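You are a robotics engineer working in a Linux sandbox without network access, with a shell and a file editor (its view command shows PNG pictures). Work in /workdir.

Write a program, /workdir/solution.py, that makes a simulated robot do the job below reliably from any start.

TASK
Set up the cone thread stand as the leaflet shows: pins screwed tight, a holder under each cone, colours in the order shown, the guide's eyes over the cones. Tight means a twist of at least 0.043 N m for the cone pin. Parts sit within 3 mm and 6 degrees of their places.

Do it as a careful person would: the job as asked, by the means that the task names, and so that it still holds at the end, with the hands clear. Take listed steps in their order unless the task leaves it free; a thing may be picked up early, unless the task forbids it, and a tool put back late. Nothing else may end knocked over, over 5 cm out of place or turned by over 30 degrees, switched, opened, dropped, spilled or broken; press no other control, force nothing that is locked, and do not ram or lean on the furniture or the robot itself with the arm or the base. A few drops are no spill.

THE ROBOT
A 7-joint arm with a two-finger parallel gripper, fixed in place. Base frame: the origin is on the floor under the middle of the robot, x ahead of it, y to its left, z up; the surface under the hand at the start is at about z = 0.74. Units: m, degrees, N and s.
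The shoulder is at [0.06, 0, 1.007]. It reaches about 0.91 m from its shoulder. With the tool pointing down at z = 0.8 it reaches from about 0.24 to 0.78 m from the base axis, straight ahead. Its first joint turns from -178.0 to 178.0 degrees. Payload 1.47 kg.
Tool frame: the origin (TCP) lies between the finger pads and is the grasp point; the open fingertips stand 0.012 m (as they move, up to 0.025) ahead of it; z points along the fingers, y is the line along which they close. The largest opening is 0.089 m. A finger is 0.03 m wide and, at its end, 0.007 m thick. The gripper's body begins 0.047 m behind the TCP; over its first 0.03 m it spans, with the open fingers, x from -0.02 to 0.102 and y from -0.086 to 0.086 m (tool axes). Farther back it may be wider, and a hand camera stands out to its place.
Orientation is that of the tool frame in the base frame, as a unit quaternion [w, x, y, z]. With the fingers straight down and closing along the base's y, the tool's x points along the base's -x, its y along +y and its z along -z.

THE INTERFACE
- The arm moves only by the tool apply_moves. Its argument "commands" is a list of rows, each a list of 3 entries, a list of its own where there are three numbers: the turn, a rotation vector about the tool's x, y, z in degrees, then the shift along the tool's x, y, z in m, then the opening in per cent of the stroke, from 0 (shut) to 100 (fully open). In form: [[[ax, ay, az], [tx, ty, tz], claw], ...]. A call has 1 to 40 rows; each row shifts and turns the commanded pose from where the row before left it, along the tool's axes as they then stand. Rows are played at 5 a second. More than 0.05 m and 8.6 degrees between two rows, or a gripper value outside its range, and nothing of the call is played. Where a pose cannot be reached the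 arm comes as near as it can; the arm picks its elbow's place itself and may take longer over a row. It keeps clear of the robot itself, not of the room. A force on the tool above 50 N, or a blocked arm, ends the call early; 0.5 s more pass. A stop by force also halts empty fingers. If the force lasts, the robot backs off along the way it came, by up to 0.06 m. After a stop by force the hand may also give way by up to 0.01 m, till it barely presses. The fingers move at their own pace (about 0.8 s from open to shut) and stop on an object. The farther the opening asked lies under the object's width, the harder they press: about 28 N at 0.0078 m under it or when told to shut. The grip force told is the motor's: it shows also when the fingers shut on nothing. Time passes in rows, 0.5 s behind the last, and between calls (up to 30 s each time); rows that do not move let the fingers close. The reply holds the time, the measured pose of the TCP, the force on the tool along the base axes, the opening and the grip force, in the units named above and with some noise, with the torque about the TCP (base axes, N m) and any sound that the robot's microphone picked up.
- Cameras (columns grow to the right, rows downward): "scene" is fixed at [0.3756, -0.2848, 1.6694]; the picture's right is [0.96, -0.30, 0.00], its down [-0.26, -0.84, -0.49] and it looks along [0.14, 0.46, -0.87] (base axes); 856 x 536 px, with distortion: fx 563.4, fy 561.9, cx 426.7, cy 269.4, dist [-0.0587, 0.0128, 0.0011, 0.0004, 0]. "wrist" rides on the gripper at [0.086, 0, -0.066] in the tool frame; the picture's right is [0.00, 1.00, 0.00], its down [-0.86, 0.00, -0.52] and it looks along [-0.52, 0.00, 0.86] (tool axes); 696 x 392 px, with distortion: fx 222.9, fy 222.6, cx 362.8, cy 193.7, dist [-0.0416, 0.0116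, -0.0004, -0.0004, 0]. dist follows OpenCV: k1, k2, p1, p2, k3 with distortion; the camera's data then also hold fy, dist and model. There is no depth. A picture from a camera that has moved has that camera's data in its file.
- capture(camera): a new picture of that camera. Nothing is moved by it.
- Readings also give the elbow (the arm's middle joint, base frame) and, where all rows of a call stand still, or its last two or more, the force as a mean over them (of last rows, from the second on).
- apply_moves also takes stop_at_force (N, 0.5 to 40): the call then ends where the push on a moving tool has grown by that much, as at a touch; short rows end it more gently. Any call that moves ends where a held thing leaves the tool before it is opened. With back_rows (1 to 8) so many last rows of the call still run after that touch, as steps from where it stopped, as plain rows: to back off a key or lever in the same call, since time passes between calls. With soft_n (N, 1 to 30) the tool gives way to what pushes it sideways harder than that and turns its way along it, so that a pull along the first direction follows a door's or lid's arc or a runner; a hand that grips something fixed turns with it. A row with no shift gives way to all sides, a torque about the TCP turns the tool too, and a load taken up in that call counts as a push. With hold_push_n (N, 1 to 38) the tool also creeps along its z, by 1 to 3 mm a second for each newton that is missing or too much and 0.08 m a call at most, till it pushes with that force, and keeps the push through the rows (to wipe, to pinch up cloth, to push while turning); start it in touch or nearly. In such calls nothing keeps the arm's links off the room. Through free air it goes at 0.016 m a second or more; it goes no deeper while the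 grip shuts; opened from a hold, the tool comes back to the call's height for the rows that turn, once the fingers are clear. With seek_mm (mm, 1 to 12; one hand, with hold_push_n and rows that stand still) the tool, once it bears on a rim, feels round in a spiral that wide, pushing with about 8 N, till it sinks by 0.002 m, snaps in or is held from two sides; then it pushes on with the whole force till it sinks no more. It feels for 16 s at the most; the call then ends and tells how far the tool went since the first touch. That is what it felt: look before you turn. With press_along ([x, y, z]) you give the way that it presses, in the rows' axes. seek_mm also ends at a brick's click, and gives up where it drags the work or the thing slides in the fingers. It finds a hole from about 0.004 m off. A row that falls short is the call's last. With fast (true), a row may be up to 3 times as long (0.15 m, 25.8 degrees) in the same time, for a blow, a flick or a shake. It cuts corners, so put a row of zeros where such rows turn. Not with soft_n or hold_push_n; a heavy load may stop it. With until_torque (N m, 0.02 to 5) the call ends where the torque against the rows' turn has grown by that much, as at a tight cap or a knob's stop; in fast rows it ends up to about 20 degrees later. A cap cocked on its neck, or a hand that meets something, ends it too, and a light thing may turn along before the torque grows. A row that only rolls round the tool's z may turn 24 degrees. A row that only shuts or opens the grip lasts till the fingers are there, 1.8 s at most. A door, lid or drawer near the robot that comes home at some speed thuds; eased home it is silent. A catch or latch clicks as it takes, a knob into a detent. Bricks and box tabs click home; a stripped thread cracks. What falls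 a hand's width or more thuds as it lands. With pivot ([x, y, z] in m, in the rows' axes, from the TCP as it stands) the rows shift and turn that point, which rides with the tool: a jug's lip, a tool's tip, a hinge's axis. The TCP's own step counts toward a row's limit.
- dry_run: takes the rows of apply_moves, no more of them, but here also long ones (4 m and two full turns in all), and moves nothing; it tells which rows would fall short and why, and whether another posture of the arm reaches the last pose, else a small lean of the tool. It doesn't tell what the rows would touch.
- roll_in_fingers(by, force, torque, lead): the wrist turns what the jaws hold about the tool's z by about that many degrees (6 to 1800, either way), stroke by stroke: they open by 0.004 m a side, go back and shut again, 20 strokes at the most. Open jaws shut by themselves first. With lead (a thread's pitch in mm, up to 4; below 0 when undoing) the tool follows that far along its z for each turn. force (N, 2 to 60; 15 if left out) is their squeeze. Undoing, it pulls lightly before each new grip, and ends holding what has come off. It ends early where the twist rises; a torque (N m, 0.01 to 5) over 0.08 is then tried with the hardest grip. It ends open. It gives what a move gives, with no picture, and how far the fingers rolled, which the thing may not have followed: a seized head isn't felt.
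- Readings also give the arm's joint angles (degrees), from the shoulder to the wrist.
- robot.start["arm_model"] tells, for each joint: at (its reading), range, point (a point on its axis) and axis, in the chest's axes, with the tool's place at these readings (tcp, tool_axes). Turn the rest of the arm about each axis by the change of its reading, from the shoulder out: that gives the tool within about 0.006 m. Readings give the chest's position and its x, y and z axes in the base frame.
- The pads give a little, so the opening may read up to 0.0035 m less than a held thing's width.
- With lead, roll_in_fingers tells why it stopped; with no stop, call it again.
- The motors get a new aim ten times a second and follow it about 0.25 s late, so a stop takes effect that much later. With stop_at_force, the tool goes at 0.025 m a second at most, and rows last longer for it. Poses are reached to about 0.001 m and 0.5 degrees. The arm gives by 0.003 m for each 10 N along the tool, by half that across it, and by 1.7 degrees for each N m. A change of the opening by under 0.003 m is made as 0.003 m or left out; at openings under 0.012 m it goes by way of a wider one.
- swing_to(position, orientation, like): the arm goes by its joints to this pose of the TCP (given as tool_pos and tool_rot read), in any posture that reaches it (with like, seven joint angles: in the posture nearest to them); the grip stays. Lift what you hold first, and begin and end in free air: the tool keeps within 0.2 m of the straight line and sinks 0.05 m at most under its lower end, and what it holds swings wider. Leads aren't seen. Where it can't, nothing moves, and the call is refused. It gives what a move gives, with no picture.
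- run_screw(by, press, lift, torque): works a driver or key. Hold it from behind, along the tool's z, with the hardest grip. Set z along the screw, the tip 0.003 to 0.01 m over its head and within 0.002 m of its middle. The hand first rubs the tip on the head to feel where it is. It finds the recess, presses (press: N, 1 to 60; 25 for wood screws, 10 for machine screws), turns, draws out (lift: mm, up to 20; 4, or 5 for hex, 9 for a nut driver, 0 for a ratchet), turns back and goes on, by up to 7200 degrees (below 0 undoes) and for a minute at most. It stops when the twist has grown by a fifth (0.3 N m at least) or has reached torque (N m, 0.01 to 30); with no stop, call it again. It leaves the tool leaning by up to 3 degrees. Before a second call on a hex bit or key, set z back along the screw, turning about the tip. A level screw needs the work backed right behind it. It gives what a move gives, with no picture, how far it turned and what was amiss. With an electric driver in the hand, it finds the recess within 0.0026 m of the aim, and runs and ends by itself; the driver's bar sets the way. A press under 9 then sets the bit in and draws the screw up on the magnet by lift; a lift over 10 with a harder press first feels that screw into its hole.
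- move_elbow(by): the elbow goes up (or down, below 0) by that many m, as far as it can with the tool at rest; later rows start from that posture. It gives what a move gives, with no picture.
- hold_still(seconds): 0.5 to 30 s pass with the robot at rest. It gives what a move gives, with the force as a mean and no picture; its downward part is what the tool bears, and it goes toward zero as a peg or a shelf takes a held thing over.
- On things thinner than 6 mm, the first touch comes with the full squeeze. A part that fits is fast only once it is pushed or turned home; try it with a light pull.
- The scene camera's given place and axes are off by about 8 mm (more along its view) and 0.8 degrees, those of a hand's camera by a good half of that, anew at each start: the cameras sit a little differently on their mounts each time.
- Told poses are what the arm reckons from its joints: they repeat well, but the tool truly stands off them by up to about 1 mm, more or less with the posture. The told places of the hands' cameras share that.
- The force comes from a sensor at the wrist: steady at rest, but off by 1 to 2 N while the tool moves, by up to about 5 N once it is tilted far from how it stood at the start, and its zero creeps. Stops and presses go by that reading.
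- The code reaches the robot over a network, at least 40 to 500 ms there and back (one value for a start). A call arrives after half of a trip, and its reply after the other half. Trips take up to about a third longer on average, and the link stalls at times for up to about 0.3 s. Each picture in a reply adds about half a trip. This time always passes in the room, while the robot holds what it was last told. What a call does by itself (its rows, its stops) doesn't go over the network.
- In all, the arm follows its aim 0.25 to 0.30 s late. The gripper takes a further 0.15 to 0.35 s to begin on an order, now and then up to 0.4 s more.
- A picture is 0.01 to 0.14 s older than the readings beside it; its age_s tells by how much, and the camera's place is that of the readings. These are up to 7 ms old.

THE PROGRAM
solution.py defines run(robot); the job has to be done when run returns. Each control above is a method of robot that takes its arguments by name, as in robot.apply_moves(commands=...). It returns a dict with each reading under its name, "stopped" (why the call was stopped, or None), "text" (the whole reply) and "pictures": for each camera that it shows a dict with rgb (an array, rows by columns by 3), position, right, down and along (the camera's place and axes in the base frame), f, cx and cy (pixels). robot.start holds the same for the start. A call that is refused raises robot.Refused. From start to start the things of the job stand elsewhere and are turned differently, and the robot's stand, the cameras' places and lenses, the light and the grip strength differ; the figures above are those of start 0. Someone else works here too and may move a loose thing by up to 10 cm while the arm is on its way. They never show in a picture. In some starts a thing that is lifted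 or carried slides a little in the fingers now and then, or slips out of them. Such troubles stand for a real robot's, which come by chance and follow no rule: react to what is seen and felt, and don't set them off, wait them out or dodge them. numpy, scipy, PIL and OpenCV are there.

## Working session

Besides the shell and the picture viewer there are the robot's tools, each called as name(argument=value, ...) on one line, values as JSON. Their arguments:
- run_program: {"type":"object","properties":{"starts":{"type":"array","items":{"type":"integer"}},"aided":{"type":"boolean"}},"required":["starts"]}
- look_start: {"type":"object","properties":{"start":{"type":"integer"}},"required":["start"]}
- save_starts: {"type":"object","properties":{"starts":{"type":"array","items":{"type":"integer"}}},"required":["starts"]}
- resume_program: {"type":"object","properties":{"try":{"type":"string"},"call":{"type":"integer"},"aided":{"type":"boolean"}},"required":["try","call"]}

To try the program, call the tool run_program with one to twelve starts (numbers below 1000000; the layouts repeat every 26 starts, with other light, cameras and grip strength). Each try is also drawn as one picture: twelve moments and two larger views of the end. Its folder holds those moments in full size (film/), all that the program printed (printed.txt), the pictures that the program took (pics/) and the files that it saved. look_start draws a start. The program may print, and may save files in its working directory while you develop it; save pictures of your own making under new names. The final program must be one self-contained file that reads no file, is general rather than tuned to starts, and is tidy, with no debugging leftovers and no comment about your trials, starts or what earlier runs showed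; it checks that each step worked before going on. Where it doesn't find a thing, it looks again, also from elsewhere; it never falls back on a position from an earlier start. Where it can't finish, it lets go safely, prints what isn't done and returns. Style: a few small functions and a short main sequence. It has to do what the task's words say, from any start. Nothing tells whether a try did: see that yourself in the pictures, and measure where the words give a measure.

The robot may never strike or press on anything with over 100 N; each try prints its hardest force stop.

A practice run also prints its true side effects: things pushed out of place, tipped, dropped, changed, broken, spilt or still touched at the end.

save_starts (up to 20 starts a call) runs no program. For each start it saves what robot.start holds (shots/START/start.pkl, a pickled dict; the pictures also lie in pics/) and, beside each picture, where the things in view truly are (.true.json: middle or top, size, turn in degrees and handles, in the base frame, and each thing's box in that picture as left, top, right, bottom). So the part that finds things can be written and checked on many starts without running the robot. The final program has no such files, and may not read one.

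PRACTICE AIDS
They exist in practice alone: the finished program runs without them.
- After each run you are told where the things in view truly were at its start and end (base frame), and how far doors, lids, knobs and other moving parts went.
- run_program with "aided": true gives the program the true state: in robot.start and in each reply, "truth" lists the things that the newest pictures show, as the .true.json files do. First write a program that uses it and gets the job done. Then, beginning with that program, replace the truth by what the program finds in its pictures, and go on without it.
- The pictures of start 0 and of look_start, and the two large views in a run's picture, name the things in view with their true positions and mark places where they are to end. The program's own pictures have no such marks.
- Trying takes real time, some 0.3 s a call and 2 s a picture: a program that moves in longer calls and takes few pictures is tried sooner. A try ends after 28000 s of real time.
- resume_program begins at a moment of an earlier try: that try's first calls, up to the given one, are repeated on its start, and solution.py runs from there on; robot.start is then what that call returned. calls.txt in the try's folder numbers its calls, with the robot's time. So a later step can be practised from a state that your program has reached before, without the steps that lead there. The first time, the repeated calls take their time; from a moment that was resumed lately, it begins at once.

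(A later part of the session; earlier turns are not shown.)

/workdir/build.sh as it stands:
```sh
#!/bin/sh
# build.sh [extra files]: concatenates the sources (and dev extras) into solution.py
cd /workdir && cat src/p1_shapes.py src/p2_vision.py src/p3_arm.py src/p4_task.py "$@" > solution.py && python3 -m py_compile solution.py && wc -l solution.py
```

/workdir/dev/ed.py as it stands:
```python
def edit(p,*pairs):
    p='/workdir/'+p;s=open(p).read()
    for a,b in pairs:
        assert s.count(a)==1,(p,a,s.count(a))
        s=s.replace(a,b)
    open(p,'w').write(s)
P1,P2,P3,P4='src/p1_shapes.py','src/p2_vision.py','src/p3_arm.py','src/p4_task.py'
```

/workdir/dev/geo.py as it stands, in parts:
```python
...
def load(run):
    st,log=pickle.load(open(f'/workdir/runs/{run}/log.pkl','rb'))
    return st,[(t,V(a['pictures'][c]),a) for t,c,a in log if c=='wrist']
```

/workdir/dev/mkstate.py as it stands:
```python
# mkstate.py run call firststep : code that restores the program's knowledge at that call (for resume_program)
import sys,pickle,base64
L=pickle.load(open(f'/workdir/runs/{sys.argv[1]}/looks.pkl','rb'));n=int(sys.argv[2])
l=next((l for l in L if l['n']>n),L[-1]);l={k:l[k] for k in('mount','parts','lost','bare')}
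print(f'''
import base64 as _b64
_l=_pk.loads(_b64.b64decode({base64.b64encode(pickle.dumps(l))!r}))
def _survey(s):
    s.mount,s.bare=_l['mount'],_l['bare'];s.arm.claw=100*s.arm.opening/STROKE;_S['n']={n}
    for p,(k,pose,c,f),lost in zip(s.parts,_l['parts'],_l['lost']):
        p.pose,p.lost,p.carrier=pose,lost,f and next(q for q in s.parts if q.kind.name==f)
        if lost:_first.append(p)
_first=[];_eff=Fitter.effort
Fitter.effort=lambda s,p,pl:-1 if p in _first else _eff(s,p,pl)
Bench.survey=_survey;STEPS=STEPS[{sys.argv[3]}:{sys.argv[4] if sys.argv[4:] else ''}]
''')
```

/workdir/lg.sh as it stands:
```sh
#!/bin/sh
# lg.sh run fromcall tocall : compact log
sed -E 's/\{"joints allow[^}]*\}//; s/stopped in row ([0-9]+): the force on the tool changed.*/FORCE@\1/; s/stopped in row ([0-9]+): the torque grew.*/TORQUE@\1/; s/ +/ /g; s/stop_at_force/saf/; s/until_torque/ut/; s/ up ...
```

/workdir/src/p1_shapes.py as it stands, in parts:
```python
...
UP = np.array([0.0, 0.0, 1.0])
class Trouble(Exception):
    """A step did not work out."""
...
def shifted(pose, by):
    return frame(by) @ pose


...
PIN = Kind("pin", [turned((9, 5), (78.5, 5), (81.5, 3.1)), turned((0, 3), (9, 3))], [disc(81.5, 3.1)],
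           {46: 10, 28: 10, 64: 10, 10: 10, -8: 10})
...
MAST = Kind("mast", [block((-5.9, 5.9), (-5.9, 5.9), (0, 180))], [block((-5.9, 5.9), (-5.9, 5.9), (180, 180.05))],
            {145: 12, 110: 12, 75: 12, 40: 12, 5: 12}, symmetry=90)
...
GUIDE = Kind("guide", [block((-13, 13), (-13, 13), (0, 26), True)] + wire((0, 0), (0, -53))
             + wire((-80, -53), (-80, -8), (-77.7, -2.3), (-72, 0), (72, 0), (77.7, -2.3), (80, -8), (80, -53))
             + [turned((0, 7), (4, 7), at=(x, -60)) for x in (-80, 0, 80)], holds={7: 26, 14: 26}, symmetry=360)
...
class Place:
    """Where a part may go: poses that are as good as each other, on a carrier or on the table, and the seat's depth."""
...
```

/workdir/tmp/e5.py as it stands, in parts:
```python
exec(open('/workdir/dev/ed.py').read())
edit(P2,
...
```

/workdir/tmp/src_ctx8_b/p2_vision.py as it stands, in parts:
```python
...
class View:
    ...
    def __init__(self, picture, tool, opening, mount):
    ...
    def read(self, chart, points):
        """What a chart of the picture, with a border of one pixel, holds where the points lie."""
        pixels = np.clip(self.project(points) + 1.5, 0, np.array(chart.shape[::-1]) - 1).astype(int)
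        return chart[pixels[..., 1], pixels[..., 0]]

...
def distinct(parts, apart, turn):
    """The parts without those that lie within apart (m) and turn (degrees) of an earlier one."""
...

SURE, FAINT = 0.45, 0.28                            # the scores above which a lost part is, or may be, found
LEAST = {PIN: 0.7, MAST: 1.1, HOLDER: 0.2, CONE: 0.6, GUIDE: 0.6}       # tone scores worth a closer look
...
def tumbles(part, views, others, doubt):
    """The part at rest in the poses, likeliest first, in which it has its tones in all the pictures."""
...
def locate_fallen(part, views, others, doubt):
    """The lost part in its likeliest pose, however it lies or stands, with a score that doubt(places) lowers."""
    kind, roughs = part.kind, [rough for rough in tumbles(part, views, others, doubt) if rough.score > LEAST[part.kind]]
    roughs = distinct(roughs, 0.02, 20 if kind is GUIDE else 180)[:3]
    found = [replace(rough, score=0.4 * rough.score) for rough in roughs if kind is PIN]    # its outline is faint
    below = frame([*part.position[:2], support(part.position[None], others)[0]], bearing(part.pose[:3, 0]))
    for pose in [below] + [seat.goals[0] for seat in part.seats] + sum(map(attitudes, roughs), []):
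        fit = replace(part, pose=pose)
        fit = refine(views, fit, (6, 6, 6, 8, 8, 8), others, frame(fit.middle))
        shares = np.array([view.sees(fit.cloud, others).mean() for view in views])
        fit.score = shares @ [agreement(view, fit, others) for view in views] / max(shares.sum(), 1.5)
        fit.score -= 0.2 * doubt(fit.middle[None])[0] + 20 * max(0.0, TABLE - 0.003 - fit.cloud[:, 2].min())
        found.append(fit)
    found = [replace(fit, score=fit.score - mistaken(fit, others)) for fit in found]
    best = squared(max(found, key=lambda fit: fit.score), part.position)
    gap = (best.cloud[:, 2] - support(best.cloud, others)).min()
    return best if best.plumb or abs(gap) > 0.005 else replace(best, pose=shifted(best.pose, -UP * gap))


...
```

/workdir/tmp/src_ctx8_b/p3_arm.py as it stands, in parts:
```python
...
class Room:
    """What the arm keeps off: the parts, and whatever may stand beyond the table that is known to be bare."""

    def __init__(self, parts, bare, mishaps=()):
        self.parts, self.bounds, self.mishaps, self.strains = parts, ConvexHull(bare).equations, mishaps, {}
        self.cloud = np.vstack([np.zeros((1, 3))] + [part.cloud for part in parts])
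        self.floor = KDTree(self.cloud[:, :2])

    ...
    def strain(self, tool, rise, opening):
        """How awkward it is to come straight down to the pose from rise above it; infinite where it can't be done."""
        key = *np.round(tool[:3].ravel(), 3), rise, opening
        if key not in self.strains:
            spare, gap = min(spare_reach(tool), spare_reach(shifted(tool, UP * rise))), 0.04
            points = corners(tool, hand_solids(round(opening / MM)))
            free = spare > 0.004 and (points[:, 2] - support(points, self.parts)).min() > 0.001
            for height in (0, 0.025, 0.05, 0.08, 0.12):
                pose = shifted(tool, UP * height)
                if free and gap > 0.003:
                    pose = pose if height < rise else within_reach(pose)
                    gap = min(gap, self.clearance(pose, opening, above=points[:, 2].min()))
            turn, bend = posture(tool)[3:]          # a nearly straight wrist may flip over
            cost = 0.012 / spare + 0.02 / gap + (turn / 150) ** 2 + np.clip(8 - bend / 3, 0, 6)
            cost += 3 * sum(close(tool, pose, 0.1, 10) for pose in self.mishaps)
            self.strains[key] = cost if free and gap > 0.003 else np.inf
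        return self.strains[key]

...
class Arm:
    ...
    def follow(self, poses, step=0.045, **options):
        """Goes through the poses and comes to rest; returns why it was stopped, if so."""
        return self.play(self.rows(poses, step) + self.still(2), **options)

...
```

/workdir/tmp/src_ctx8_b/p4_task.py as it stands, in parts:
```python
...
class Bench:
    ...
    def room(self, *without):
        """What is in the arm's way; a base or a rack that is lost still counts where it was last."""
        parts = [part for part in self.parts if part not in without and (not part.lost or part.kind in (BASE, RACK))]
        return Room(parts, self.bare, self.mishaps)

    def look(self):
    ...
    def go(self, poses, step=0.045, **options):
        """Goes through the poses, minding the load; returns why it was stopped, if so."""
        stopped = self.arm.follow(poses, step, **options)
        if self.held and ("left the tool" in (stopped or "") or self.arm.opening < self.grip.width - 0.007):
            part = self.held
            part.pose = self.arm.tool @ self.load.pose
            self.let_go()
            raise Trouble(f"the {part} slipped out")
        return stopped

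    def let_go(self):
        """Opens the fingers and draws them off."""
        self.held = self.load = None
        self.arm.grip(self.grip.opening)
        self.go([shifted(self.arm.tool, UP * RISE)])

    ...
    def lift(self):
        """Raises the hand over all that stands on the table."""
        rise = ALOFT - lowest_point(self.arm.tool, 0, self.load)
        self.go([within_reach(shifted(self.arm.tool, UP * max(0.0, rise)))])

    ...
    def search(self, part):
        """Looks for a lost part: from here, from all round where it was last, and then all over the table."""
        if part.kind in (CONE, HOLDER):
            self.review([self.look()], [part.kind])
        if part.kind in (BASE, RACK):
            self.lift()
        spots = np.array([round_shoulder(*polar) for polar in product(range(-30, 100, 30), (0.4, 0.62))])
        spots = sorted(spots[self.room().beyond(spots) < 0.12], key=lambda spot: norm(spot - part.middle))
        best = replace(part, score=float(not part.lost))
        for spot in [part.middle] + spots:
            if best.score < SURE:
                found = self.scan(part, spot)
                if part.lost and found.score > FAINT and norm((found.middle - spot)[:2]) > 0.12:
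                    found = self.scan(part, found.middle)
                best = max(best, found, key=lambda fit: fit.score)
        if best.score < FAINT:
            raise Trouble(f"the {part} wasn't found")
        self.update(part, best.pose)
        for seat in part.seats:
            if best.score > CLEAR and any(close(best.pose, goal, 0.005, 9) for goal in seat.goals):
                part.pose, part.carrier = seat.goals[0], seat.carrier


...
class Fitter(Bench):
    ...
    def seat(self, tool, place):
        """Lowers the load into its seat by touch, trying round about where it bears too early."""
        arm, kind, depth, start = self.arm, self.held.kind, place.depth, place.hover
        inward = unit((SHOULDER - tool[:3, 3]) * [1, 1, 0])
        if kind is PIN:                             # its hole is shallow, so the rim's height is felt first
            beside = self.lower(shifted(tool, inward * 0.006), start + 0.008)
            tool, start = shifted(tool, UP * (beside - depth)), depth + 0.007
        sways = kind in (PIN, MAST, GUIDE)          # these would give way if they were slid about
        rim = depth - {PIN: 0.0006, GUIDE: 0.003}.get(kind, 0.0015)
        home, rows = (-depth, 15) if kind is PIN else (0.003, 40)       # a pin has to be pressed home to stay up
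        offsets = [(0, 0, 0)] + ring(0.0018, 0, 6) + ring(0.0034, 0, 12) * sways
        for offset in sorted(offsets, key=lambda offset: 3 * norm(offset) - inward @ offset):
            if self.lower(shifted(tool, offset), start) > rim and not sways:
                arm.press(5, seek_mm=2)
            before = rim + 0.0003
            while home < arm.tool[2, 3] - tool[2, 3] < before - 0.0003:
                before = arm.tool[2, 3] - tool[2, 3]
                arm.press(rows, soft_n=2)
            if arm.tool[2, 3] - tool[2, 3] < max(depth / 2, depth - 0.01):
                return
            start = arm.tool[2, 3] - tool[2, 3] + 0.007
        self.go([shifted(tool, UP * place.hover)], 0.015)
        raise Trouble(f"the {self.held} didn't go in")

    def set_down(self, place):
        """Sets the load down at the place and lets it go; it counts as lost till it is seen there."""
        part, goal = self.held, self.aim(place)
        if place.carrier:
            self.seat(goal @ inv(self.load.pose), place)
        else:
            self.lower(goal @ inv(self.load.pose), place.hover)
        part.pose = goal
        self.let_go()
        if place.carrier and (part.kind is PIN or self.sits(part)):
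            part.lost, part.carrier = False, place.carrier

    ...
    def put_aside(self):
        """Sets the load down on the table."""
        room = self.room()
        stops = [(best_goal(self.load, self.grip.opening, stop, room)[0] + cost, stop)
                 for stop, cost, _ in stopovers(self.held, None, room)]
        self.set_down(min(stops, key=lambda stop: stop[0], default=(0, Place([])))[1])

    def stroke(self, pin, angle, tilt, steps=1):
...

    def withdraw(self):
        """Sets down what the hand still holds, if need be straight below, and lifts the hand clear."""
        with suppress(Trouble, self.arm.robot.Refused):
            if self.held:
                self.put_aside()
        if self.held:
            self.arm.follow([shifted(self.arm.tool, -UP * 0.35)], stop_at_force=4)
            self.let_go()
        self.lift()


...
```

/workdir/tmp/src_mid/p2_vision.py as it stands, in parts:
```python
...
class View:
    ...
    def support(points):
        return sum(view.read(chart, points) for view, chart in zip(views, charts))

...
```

View /workdir/tmp/m.png

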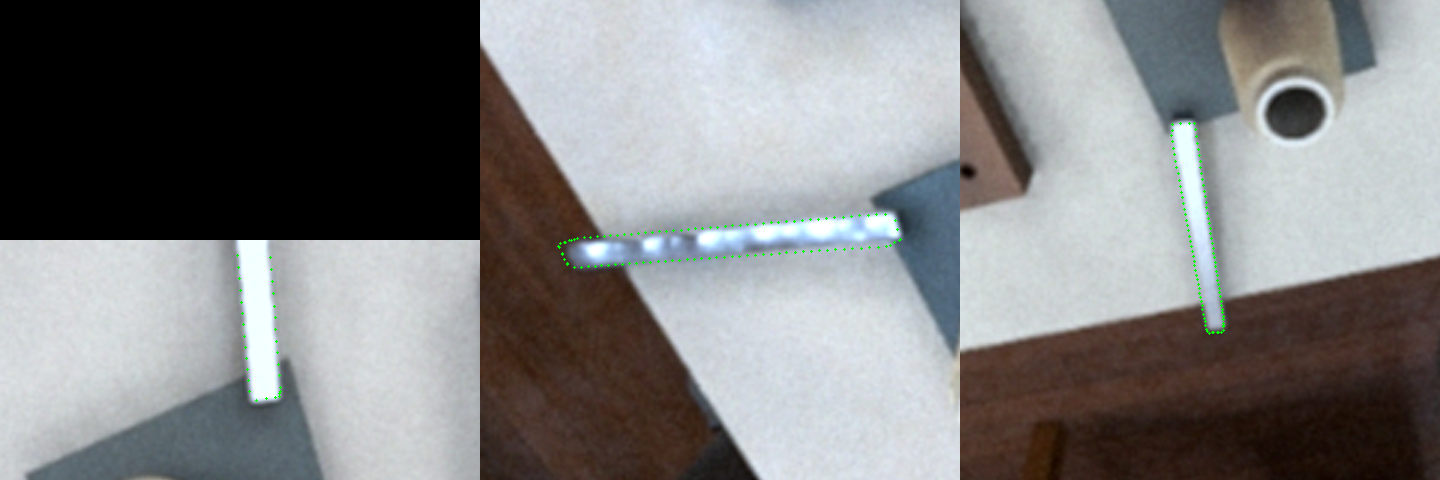

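```bash
cd /workdir && export OMP_NUM_THREADS=1 && cp -r src tmp/src_ctx9_a && python3 - <<'E'
exec(open('/workdir/dev/ed.py').read())
edit(P3,('''    def __init__(self, parts, bare, mishaps=()):
        self.parts, self.bounds, self.mishaps, self.strains = parts, ConvexHull(bare).equations, mishaps, {}
''','''    def __init__(self, parts, bare, mishaps=(), margin=0.003):
        self.parts, self.bounds, self.mishaps, self.margin = parts, ConvexHull(bare).equations, mishaps, margin
        self.strains = {}
'''),
("free = spare > 0.004 and (points[:, 2] - support(points, self.parts)).min() > 0.001",
 "free = min(spare - 0.001, (points[:, 2] - support(points, self.parts)).min() + 0.002) > self.margin"),
("if free and gap > 0.003:","if free and gap > self.margin:"),
("cost if free and gap > 0.003 else","cost if free and gap > self.margin else"))
edit(P4,("        return Room(parts, self.bare, self.mishaps)\n","        return Room(parts, self.bare, self.mishaps, 0.001 if self.held else 0.003)      # plans keep some to spare\n"),
('''        if kind is PIN:                             # its hole is shallow, so the rim's height is felt first
''','''        if kind in (PIN, MAST):                     # how far these have slid shows poorly, so the rim is felt first
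'''),
('''        """Sets the load down on the table."""
''','''        """Sets the load down on the table, if need be straight below."""
'''),
('''        self.set_down(min(stops, key=lambda stop: stop[0], default=(0, Place([])))[1])
''','''        with suppress(Trouble, self.arm.robot.Refused):
            self.set_down(min(stops, key=lambda stop: stop[0], default=(0, Place([])))[1])
        if self.held:
            self.arm.follow([shifted(self.arm.tool, -UP * 0.35)], stop_at_force=4)
            self.let_go()
'''),
('''            part = self.held
            part.pose = self.arm.tool @ self.load.pose
            self.let_go()
            raise Trouble(f"the {part} slipped out")
''','''            part = self.held
            self.let_go()
            raise Trouble(f"the {part} slipped out")
'''),
('''        """Opens the fingers and draws them off."""
        self.held = self.load = None
''','''        """Opens the fingers and draws them off."""
        if self.held:
            self.held.pose, self.held, self.load = self.arm.tool @ self.load.pose, None, None
'''),
('''        part.pose = goal
        self.let_go()
''','''        self.let_go()
        part.pose = goal
'''),
('''    def withdraw(self):
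        """Sets down what the hand still holds, if need be straight below, and lifts the hand clear."""
        with suppress(Trouble, self.arm.robot.Refused):
            if self.held:
                self.put_aside()
        if self.held:
            self.arm.follow([shifted(self.arm.tool, -UP * 0.35)], stop_at_force=4)
            self.let_go()
        self.lift()
''','''    def withdraw(self):
        """Sets down what the hand still holds, and lifts the hand clear."""
        if self.held:
            self.put_aside()
        self.lift()
'''),
("if part.lost and found.score > FAINT and norm(","if part.lost and found.score > HINT and norm("))
edit(P2,("SURE, FAINT = 0.45, 0.28                            # the scores above which a lost part is, or may be, found",
"SURE, FAINT, HINT = 0.45, 0.28, 0.2                 # the scores at which a lost part is, seems, or may be found"),
('''    kind, roughs = part.kind, [rough for rough in tumbles(part, views, others, doubt) if rough.score > LEAST[part.kind]]
    roughs = distinct(roughs, 0.02, 20 if kind is GUIDE else 180)[:3]
    found = [replace(rough, score=0.4 * rough.score) for rough in roughs if kind is PIN]    # its outline is faint
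''','''    kind, least = part.kind, LEAST[part.kind]
    roughs = distinct(tumbles(part, views, others, doubt), 0.02, 20 if kind is GUIDE else 180)[:3]
    found = [replace(rough, score=FAINT * rough.score / least) for rough in roughs
             if kind is PIN or rough.score < least]                 # a pin's outline is faint
    roughs = [rough for rough in roughs if rough.score > least]
'''))
E
awk 'length>120' src/*.py; sh t2.sh | grep -c ok; grep BAD tmp/o1.txt tmp/o2.txt; grep -n "LEAST = " src/p2_vision.py
```

```text
30
tmp/o2.txt:BAD 16.1 cone 95 fallen | -0.00 [-130.  332.   28.] 0 y0 2s
tmp/o2.txt:BAD 16.2 cone 0 fallen | 0.77 [ 38.  55. -26.] 97 y3 6s
291:LEAST = {PIN: 0.7, MAST: 1.1, HOLDER: 0.2, CONE: 0.6, GUIDE: 0.6}       # tone scores worth a closer look
```

```bash
cd /workdir && python3 dev/mkstate.py 040_start3011 460 9 > tmp/state.py && ./build.sh dev/hook.py tmp/state.py
```

```text
1633 solution.py
```

resume_program(try="039_start3011", call=457)

```text
start 3011: the program ran to its end; ended at 1194 s after 131 calls; force stops 0; side effects: none; picture: runs/044_start3011/film.png
truly, at the start (base frame, m): cone stand base middle [0.628, 0.31, 0.764], turned 5.0 degrees; cone holder middle [0.433, 0.271, 0.757], turned 7.0 degrees; thread cone middle [0.683, 0.048, 0.79], turned -98.0 degrees; cone holder middle [0.558, -0.018, 0.757], turned 167.0 degrees; thread cone middle [0.489, 0.177, 0.79], turned -20.0 degrees; cone holder middle [0.688, 0.182, 0.757], turned -166.0 degrees; thread cone middle [0.47, 0.013, 0.79], turned 106.0 degrees; square mast middle [0.65, 0.475, 0.834], turned -90.0 degrees; thread guide middle [0.663, 0.607, 0.753], turned 179.0 degrees; cone pin middle [0.51, 0.475, 0.784], turned -90.0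 degrees; cone pin middle [0.555, 0.475, 0.784], turned -90.0 degrees; cone pin middle [0.6, 0.475, 0.784], turned -90.0 degrees
truly, at the end (base frame, m): cone stand base middle [0.628, 0.31, 0.764], turned 5.0 degrees; cone holder middle [0.71, 0.299, 0.775], turned 57.0 degrees; thread cone middle [0.552, 0.286, 0.812], turned -64.0 degrees; cone holder middle [0.63, 0.292, 0.775], turned -149.0 degrees; thread cone middle [0.63, 0.293, 0.812], turned -15.0 degrees; cone holder middle [0.551, 0.285, 0.775], turned -160.0 degrees; thread cone middle [0.711, 0.299, 0.812], turned 81.0 degrees; square mast middle [0.624, 0.351, 0.848], turned 5.0 degrees; thread guide middle [0.627, 0.325, 0.931], turned 5.0 degrees; cone stand leaflet middle [0.921, 0.296, 0.873], turned -89.0 degrees
truly, parts that move: pink mailer right inner wall turns from 90 (shut) to 0 (open) degrees: 0 at the start, 0 to 0 on the way, 0 at the end; pink mailer right outer wall turns from 90 (shut) to 0 (open) degrees: -0 at the start, -0 to -0 on the way, -0 at the end
cpu 55 troubles [(460, 'search mast'), (551, 'search guide')]
```

```bash
cd /workdir && ./lg.sh 044_start3011 460 535 170 | grep -vE " \. |recognise|review|-> \[\]" | head -60
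```

```text
 942.9 #460 fit mast (0, 41)
 942.9 #460 search mast[623.7 352.8 758. ] y5.2 LOST
 942.9 #460 scan mast[623.7 352.8 758. ] y5.2 LOST [623.7 352.8 848. ]
 960.4 #472 -> mast[679.6 443.4 763.9] y179.8 up89 LOST score 0.20 mid [589.6 443.7 765. ] [] cpu5.9
 960.4 #472 scan mast[623.7 352.8 758. ] y5.2 LOST [596.9 310. 740. ]
 979.8 #484 -> mast[623.2 352.1 793.1] y-8.0 LOST score 0.25 mid [623.2 352.1 883.1] [] cpu6.5
 979.8 #484 scan mast[623.7 352.8 758. ] y5.2 LOST [406.4 200. 740. ]
1001.9 #497 -> mast[510.6 348.4 764.5] y-7.4 up93 LOST score 0.21 mid [421.4 360. 760.4] [] cpu5.5
1001.9 #497 scan mast[623.7 352.8 758. ] y5.2 LOST [421.4 360. 760.4]
1021.4 #509 -> mast[512.1 347.3 767.3] y-9.1 up97 LOST score 0.69 mid [423.8 361.4 756.6] [] cpu5.4
1021.4 #509 -> mast[512.1 347.3 767.3] y-9.1 up97 None
1021.4 #509 next_leg mast[512.1 347.3 767.3] y-9.1 up97 place[623.7 352.8 758. ]
1021.4 #509 -> ['grip(turn180 t45 L75 o40 s0 c14.4)', 'place[623.7 352.8 758. ]'] cpu0.8
1021.4 #509 take mast[512.1 347.3 767.3] y-9.1 up97 grip(turn180 t45 L75 o40 s0 c14.4)
1021.4 #509 reach_round mast[512.1 347.3 767.3] y-9.1 up97 grip(turn180 t45 L75 o40 s0 c14.4)
1041.3 #517 set_down place[623.7 352.8 758. ]
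1041.3 #517 aim place[623.7 352.8 758. ]
1049.0 #520 check_load
1049.0 #520 -> load moved [0.1 0.7 0. ] lean 0.1 y-0.2 [0.91, 0.9, 0.93, 0.93, 0.93, 0.93, 0.91, 0.93, 0.9, 0.93] [] est mid [624.4 354.3 895.2]
1049.0 #520 -> [623.7 352.8 758. ] h95.2 t180.0 cpu1.8
1049.0 #520 seat [625. 336.7 860.1] h-84.8 t-51.9 place[623.7 352.8 758. ]
1049.0 #520 lower [619.8 333.7 860.1] h-84.8 t-51.9 0.056
1054.6 #523 -> 29.5
1054.6 #523 lower [625. 336.7 859.6] h-84.8 t-51.9 0.037
1058.6 #526 -> 30.3
1058.6 #526 lower [624.1 335.2 859.6] h-84.8 t-51.9 0.037
1063.7 #529 -> 10.2
1072.2 #530 let_go
1075.4 #532 sits mast[623.7 352.8 758. ] y-84.8 LOST
1075.4 #533 -> True 0.88 mast[624.3 352.7 757.6] y-84.3 LOST
1075.4 #533 fit guide (0, 41)
1075.4 #533 next_leg guide[662.4 583. 740. ] y178.8 place[623.7 352.8 918. ]
1075.4 #533 -> ['grip(turn180 t45 L7 o54 s10 c10.3)', 'place[653.9 119.1 740. ] table y-90'] cpu4.3
1075.4 #533 take guide[662.4 583. 740. ] y178.8 grip(turn180 t45 L7 o54 s10 c10.3)
1075.4 #533 reach_round guide[662.4 583. 740. ] y178.8 grip(turn180 t45 L7 o54 s10 c10.3)
```

```bash
cd /workdir && cat > tmp/drops.py <<'E'
DROPS=('holder','cone','mast');LIE=0.0
import os as _os
SEED=int.from_bytes(_os.urandom(3),'big')
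E
./build.sh dev/hook.py tmp/drops.py dev/e_drop.py
```

```text
1644 solution.py
```

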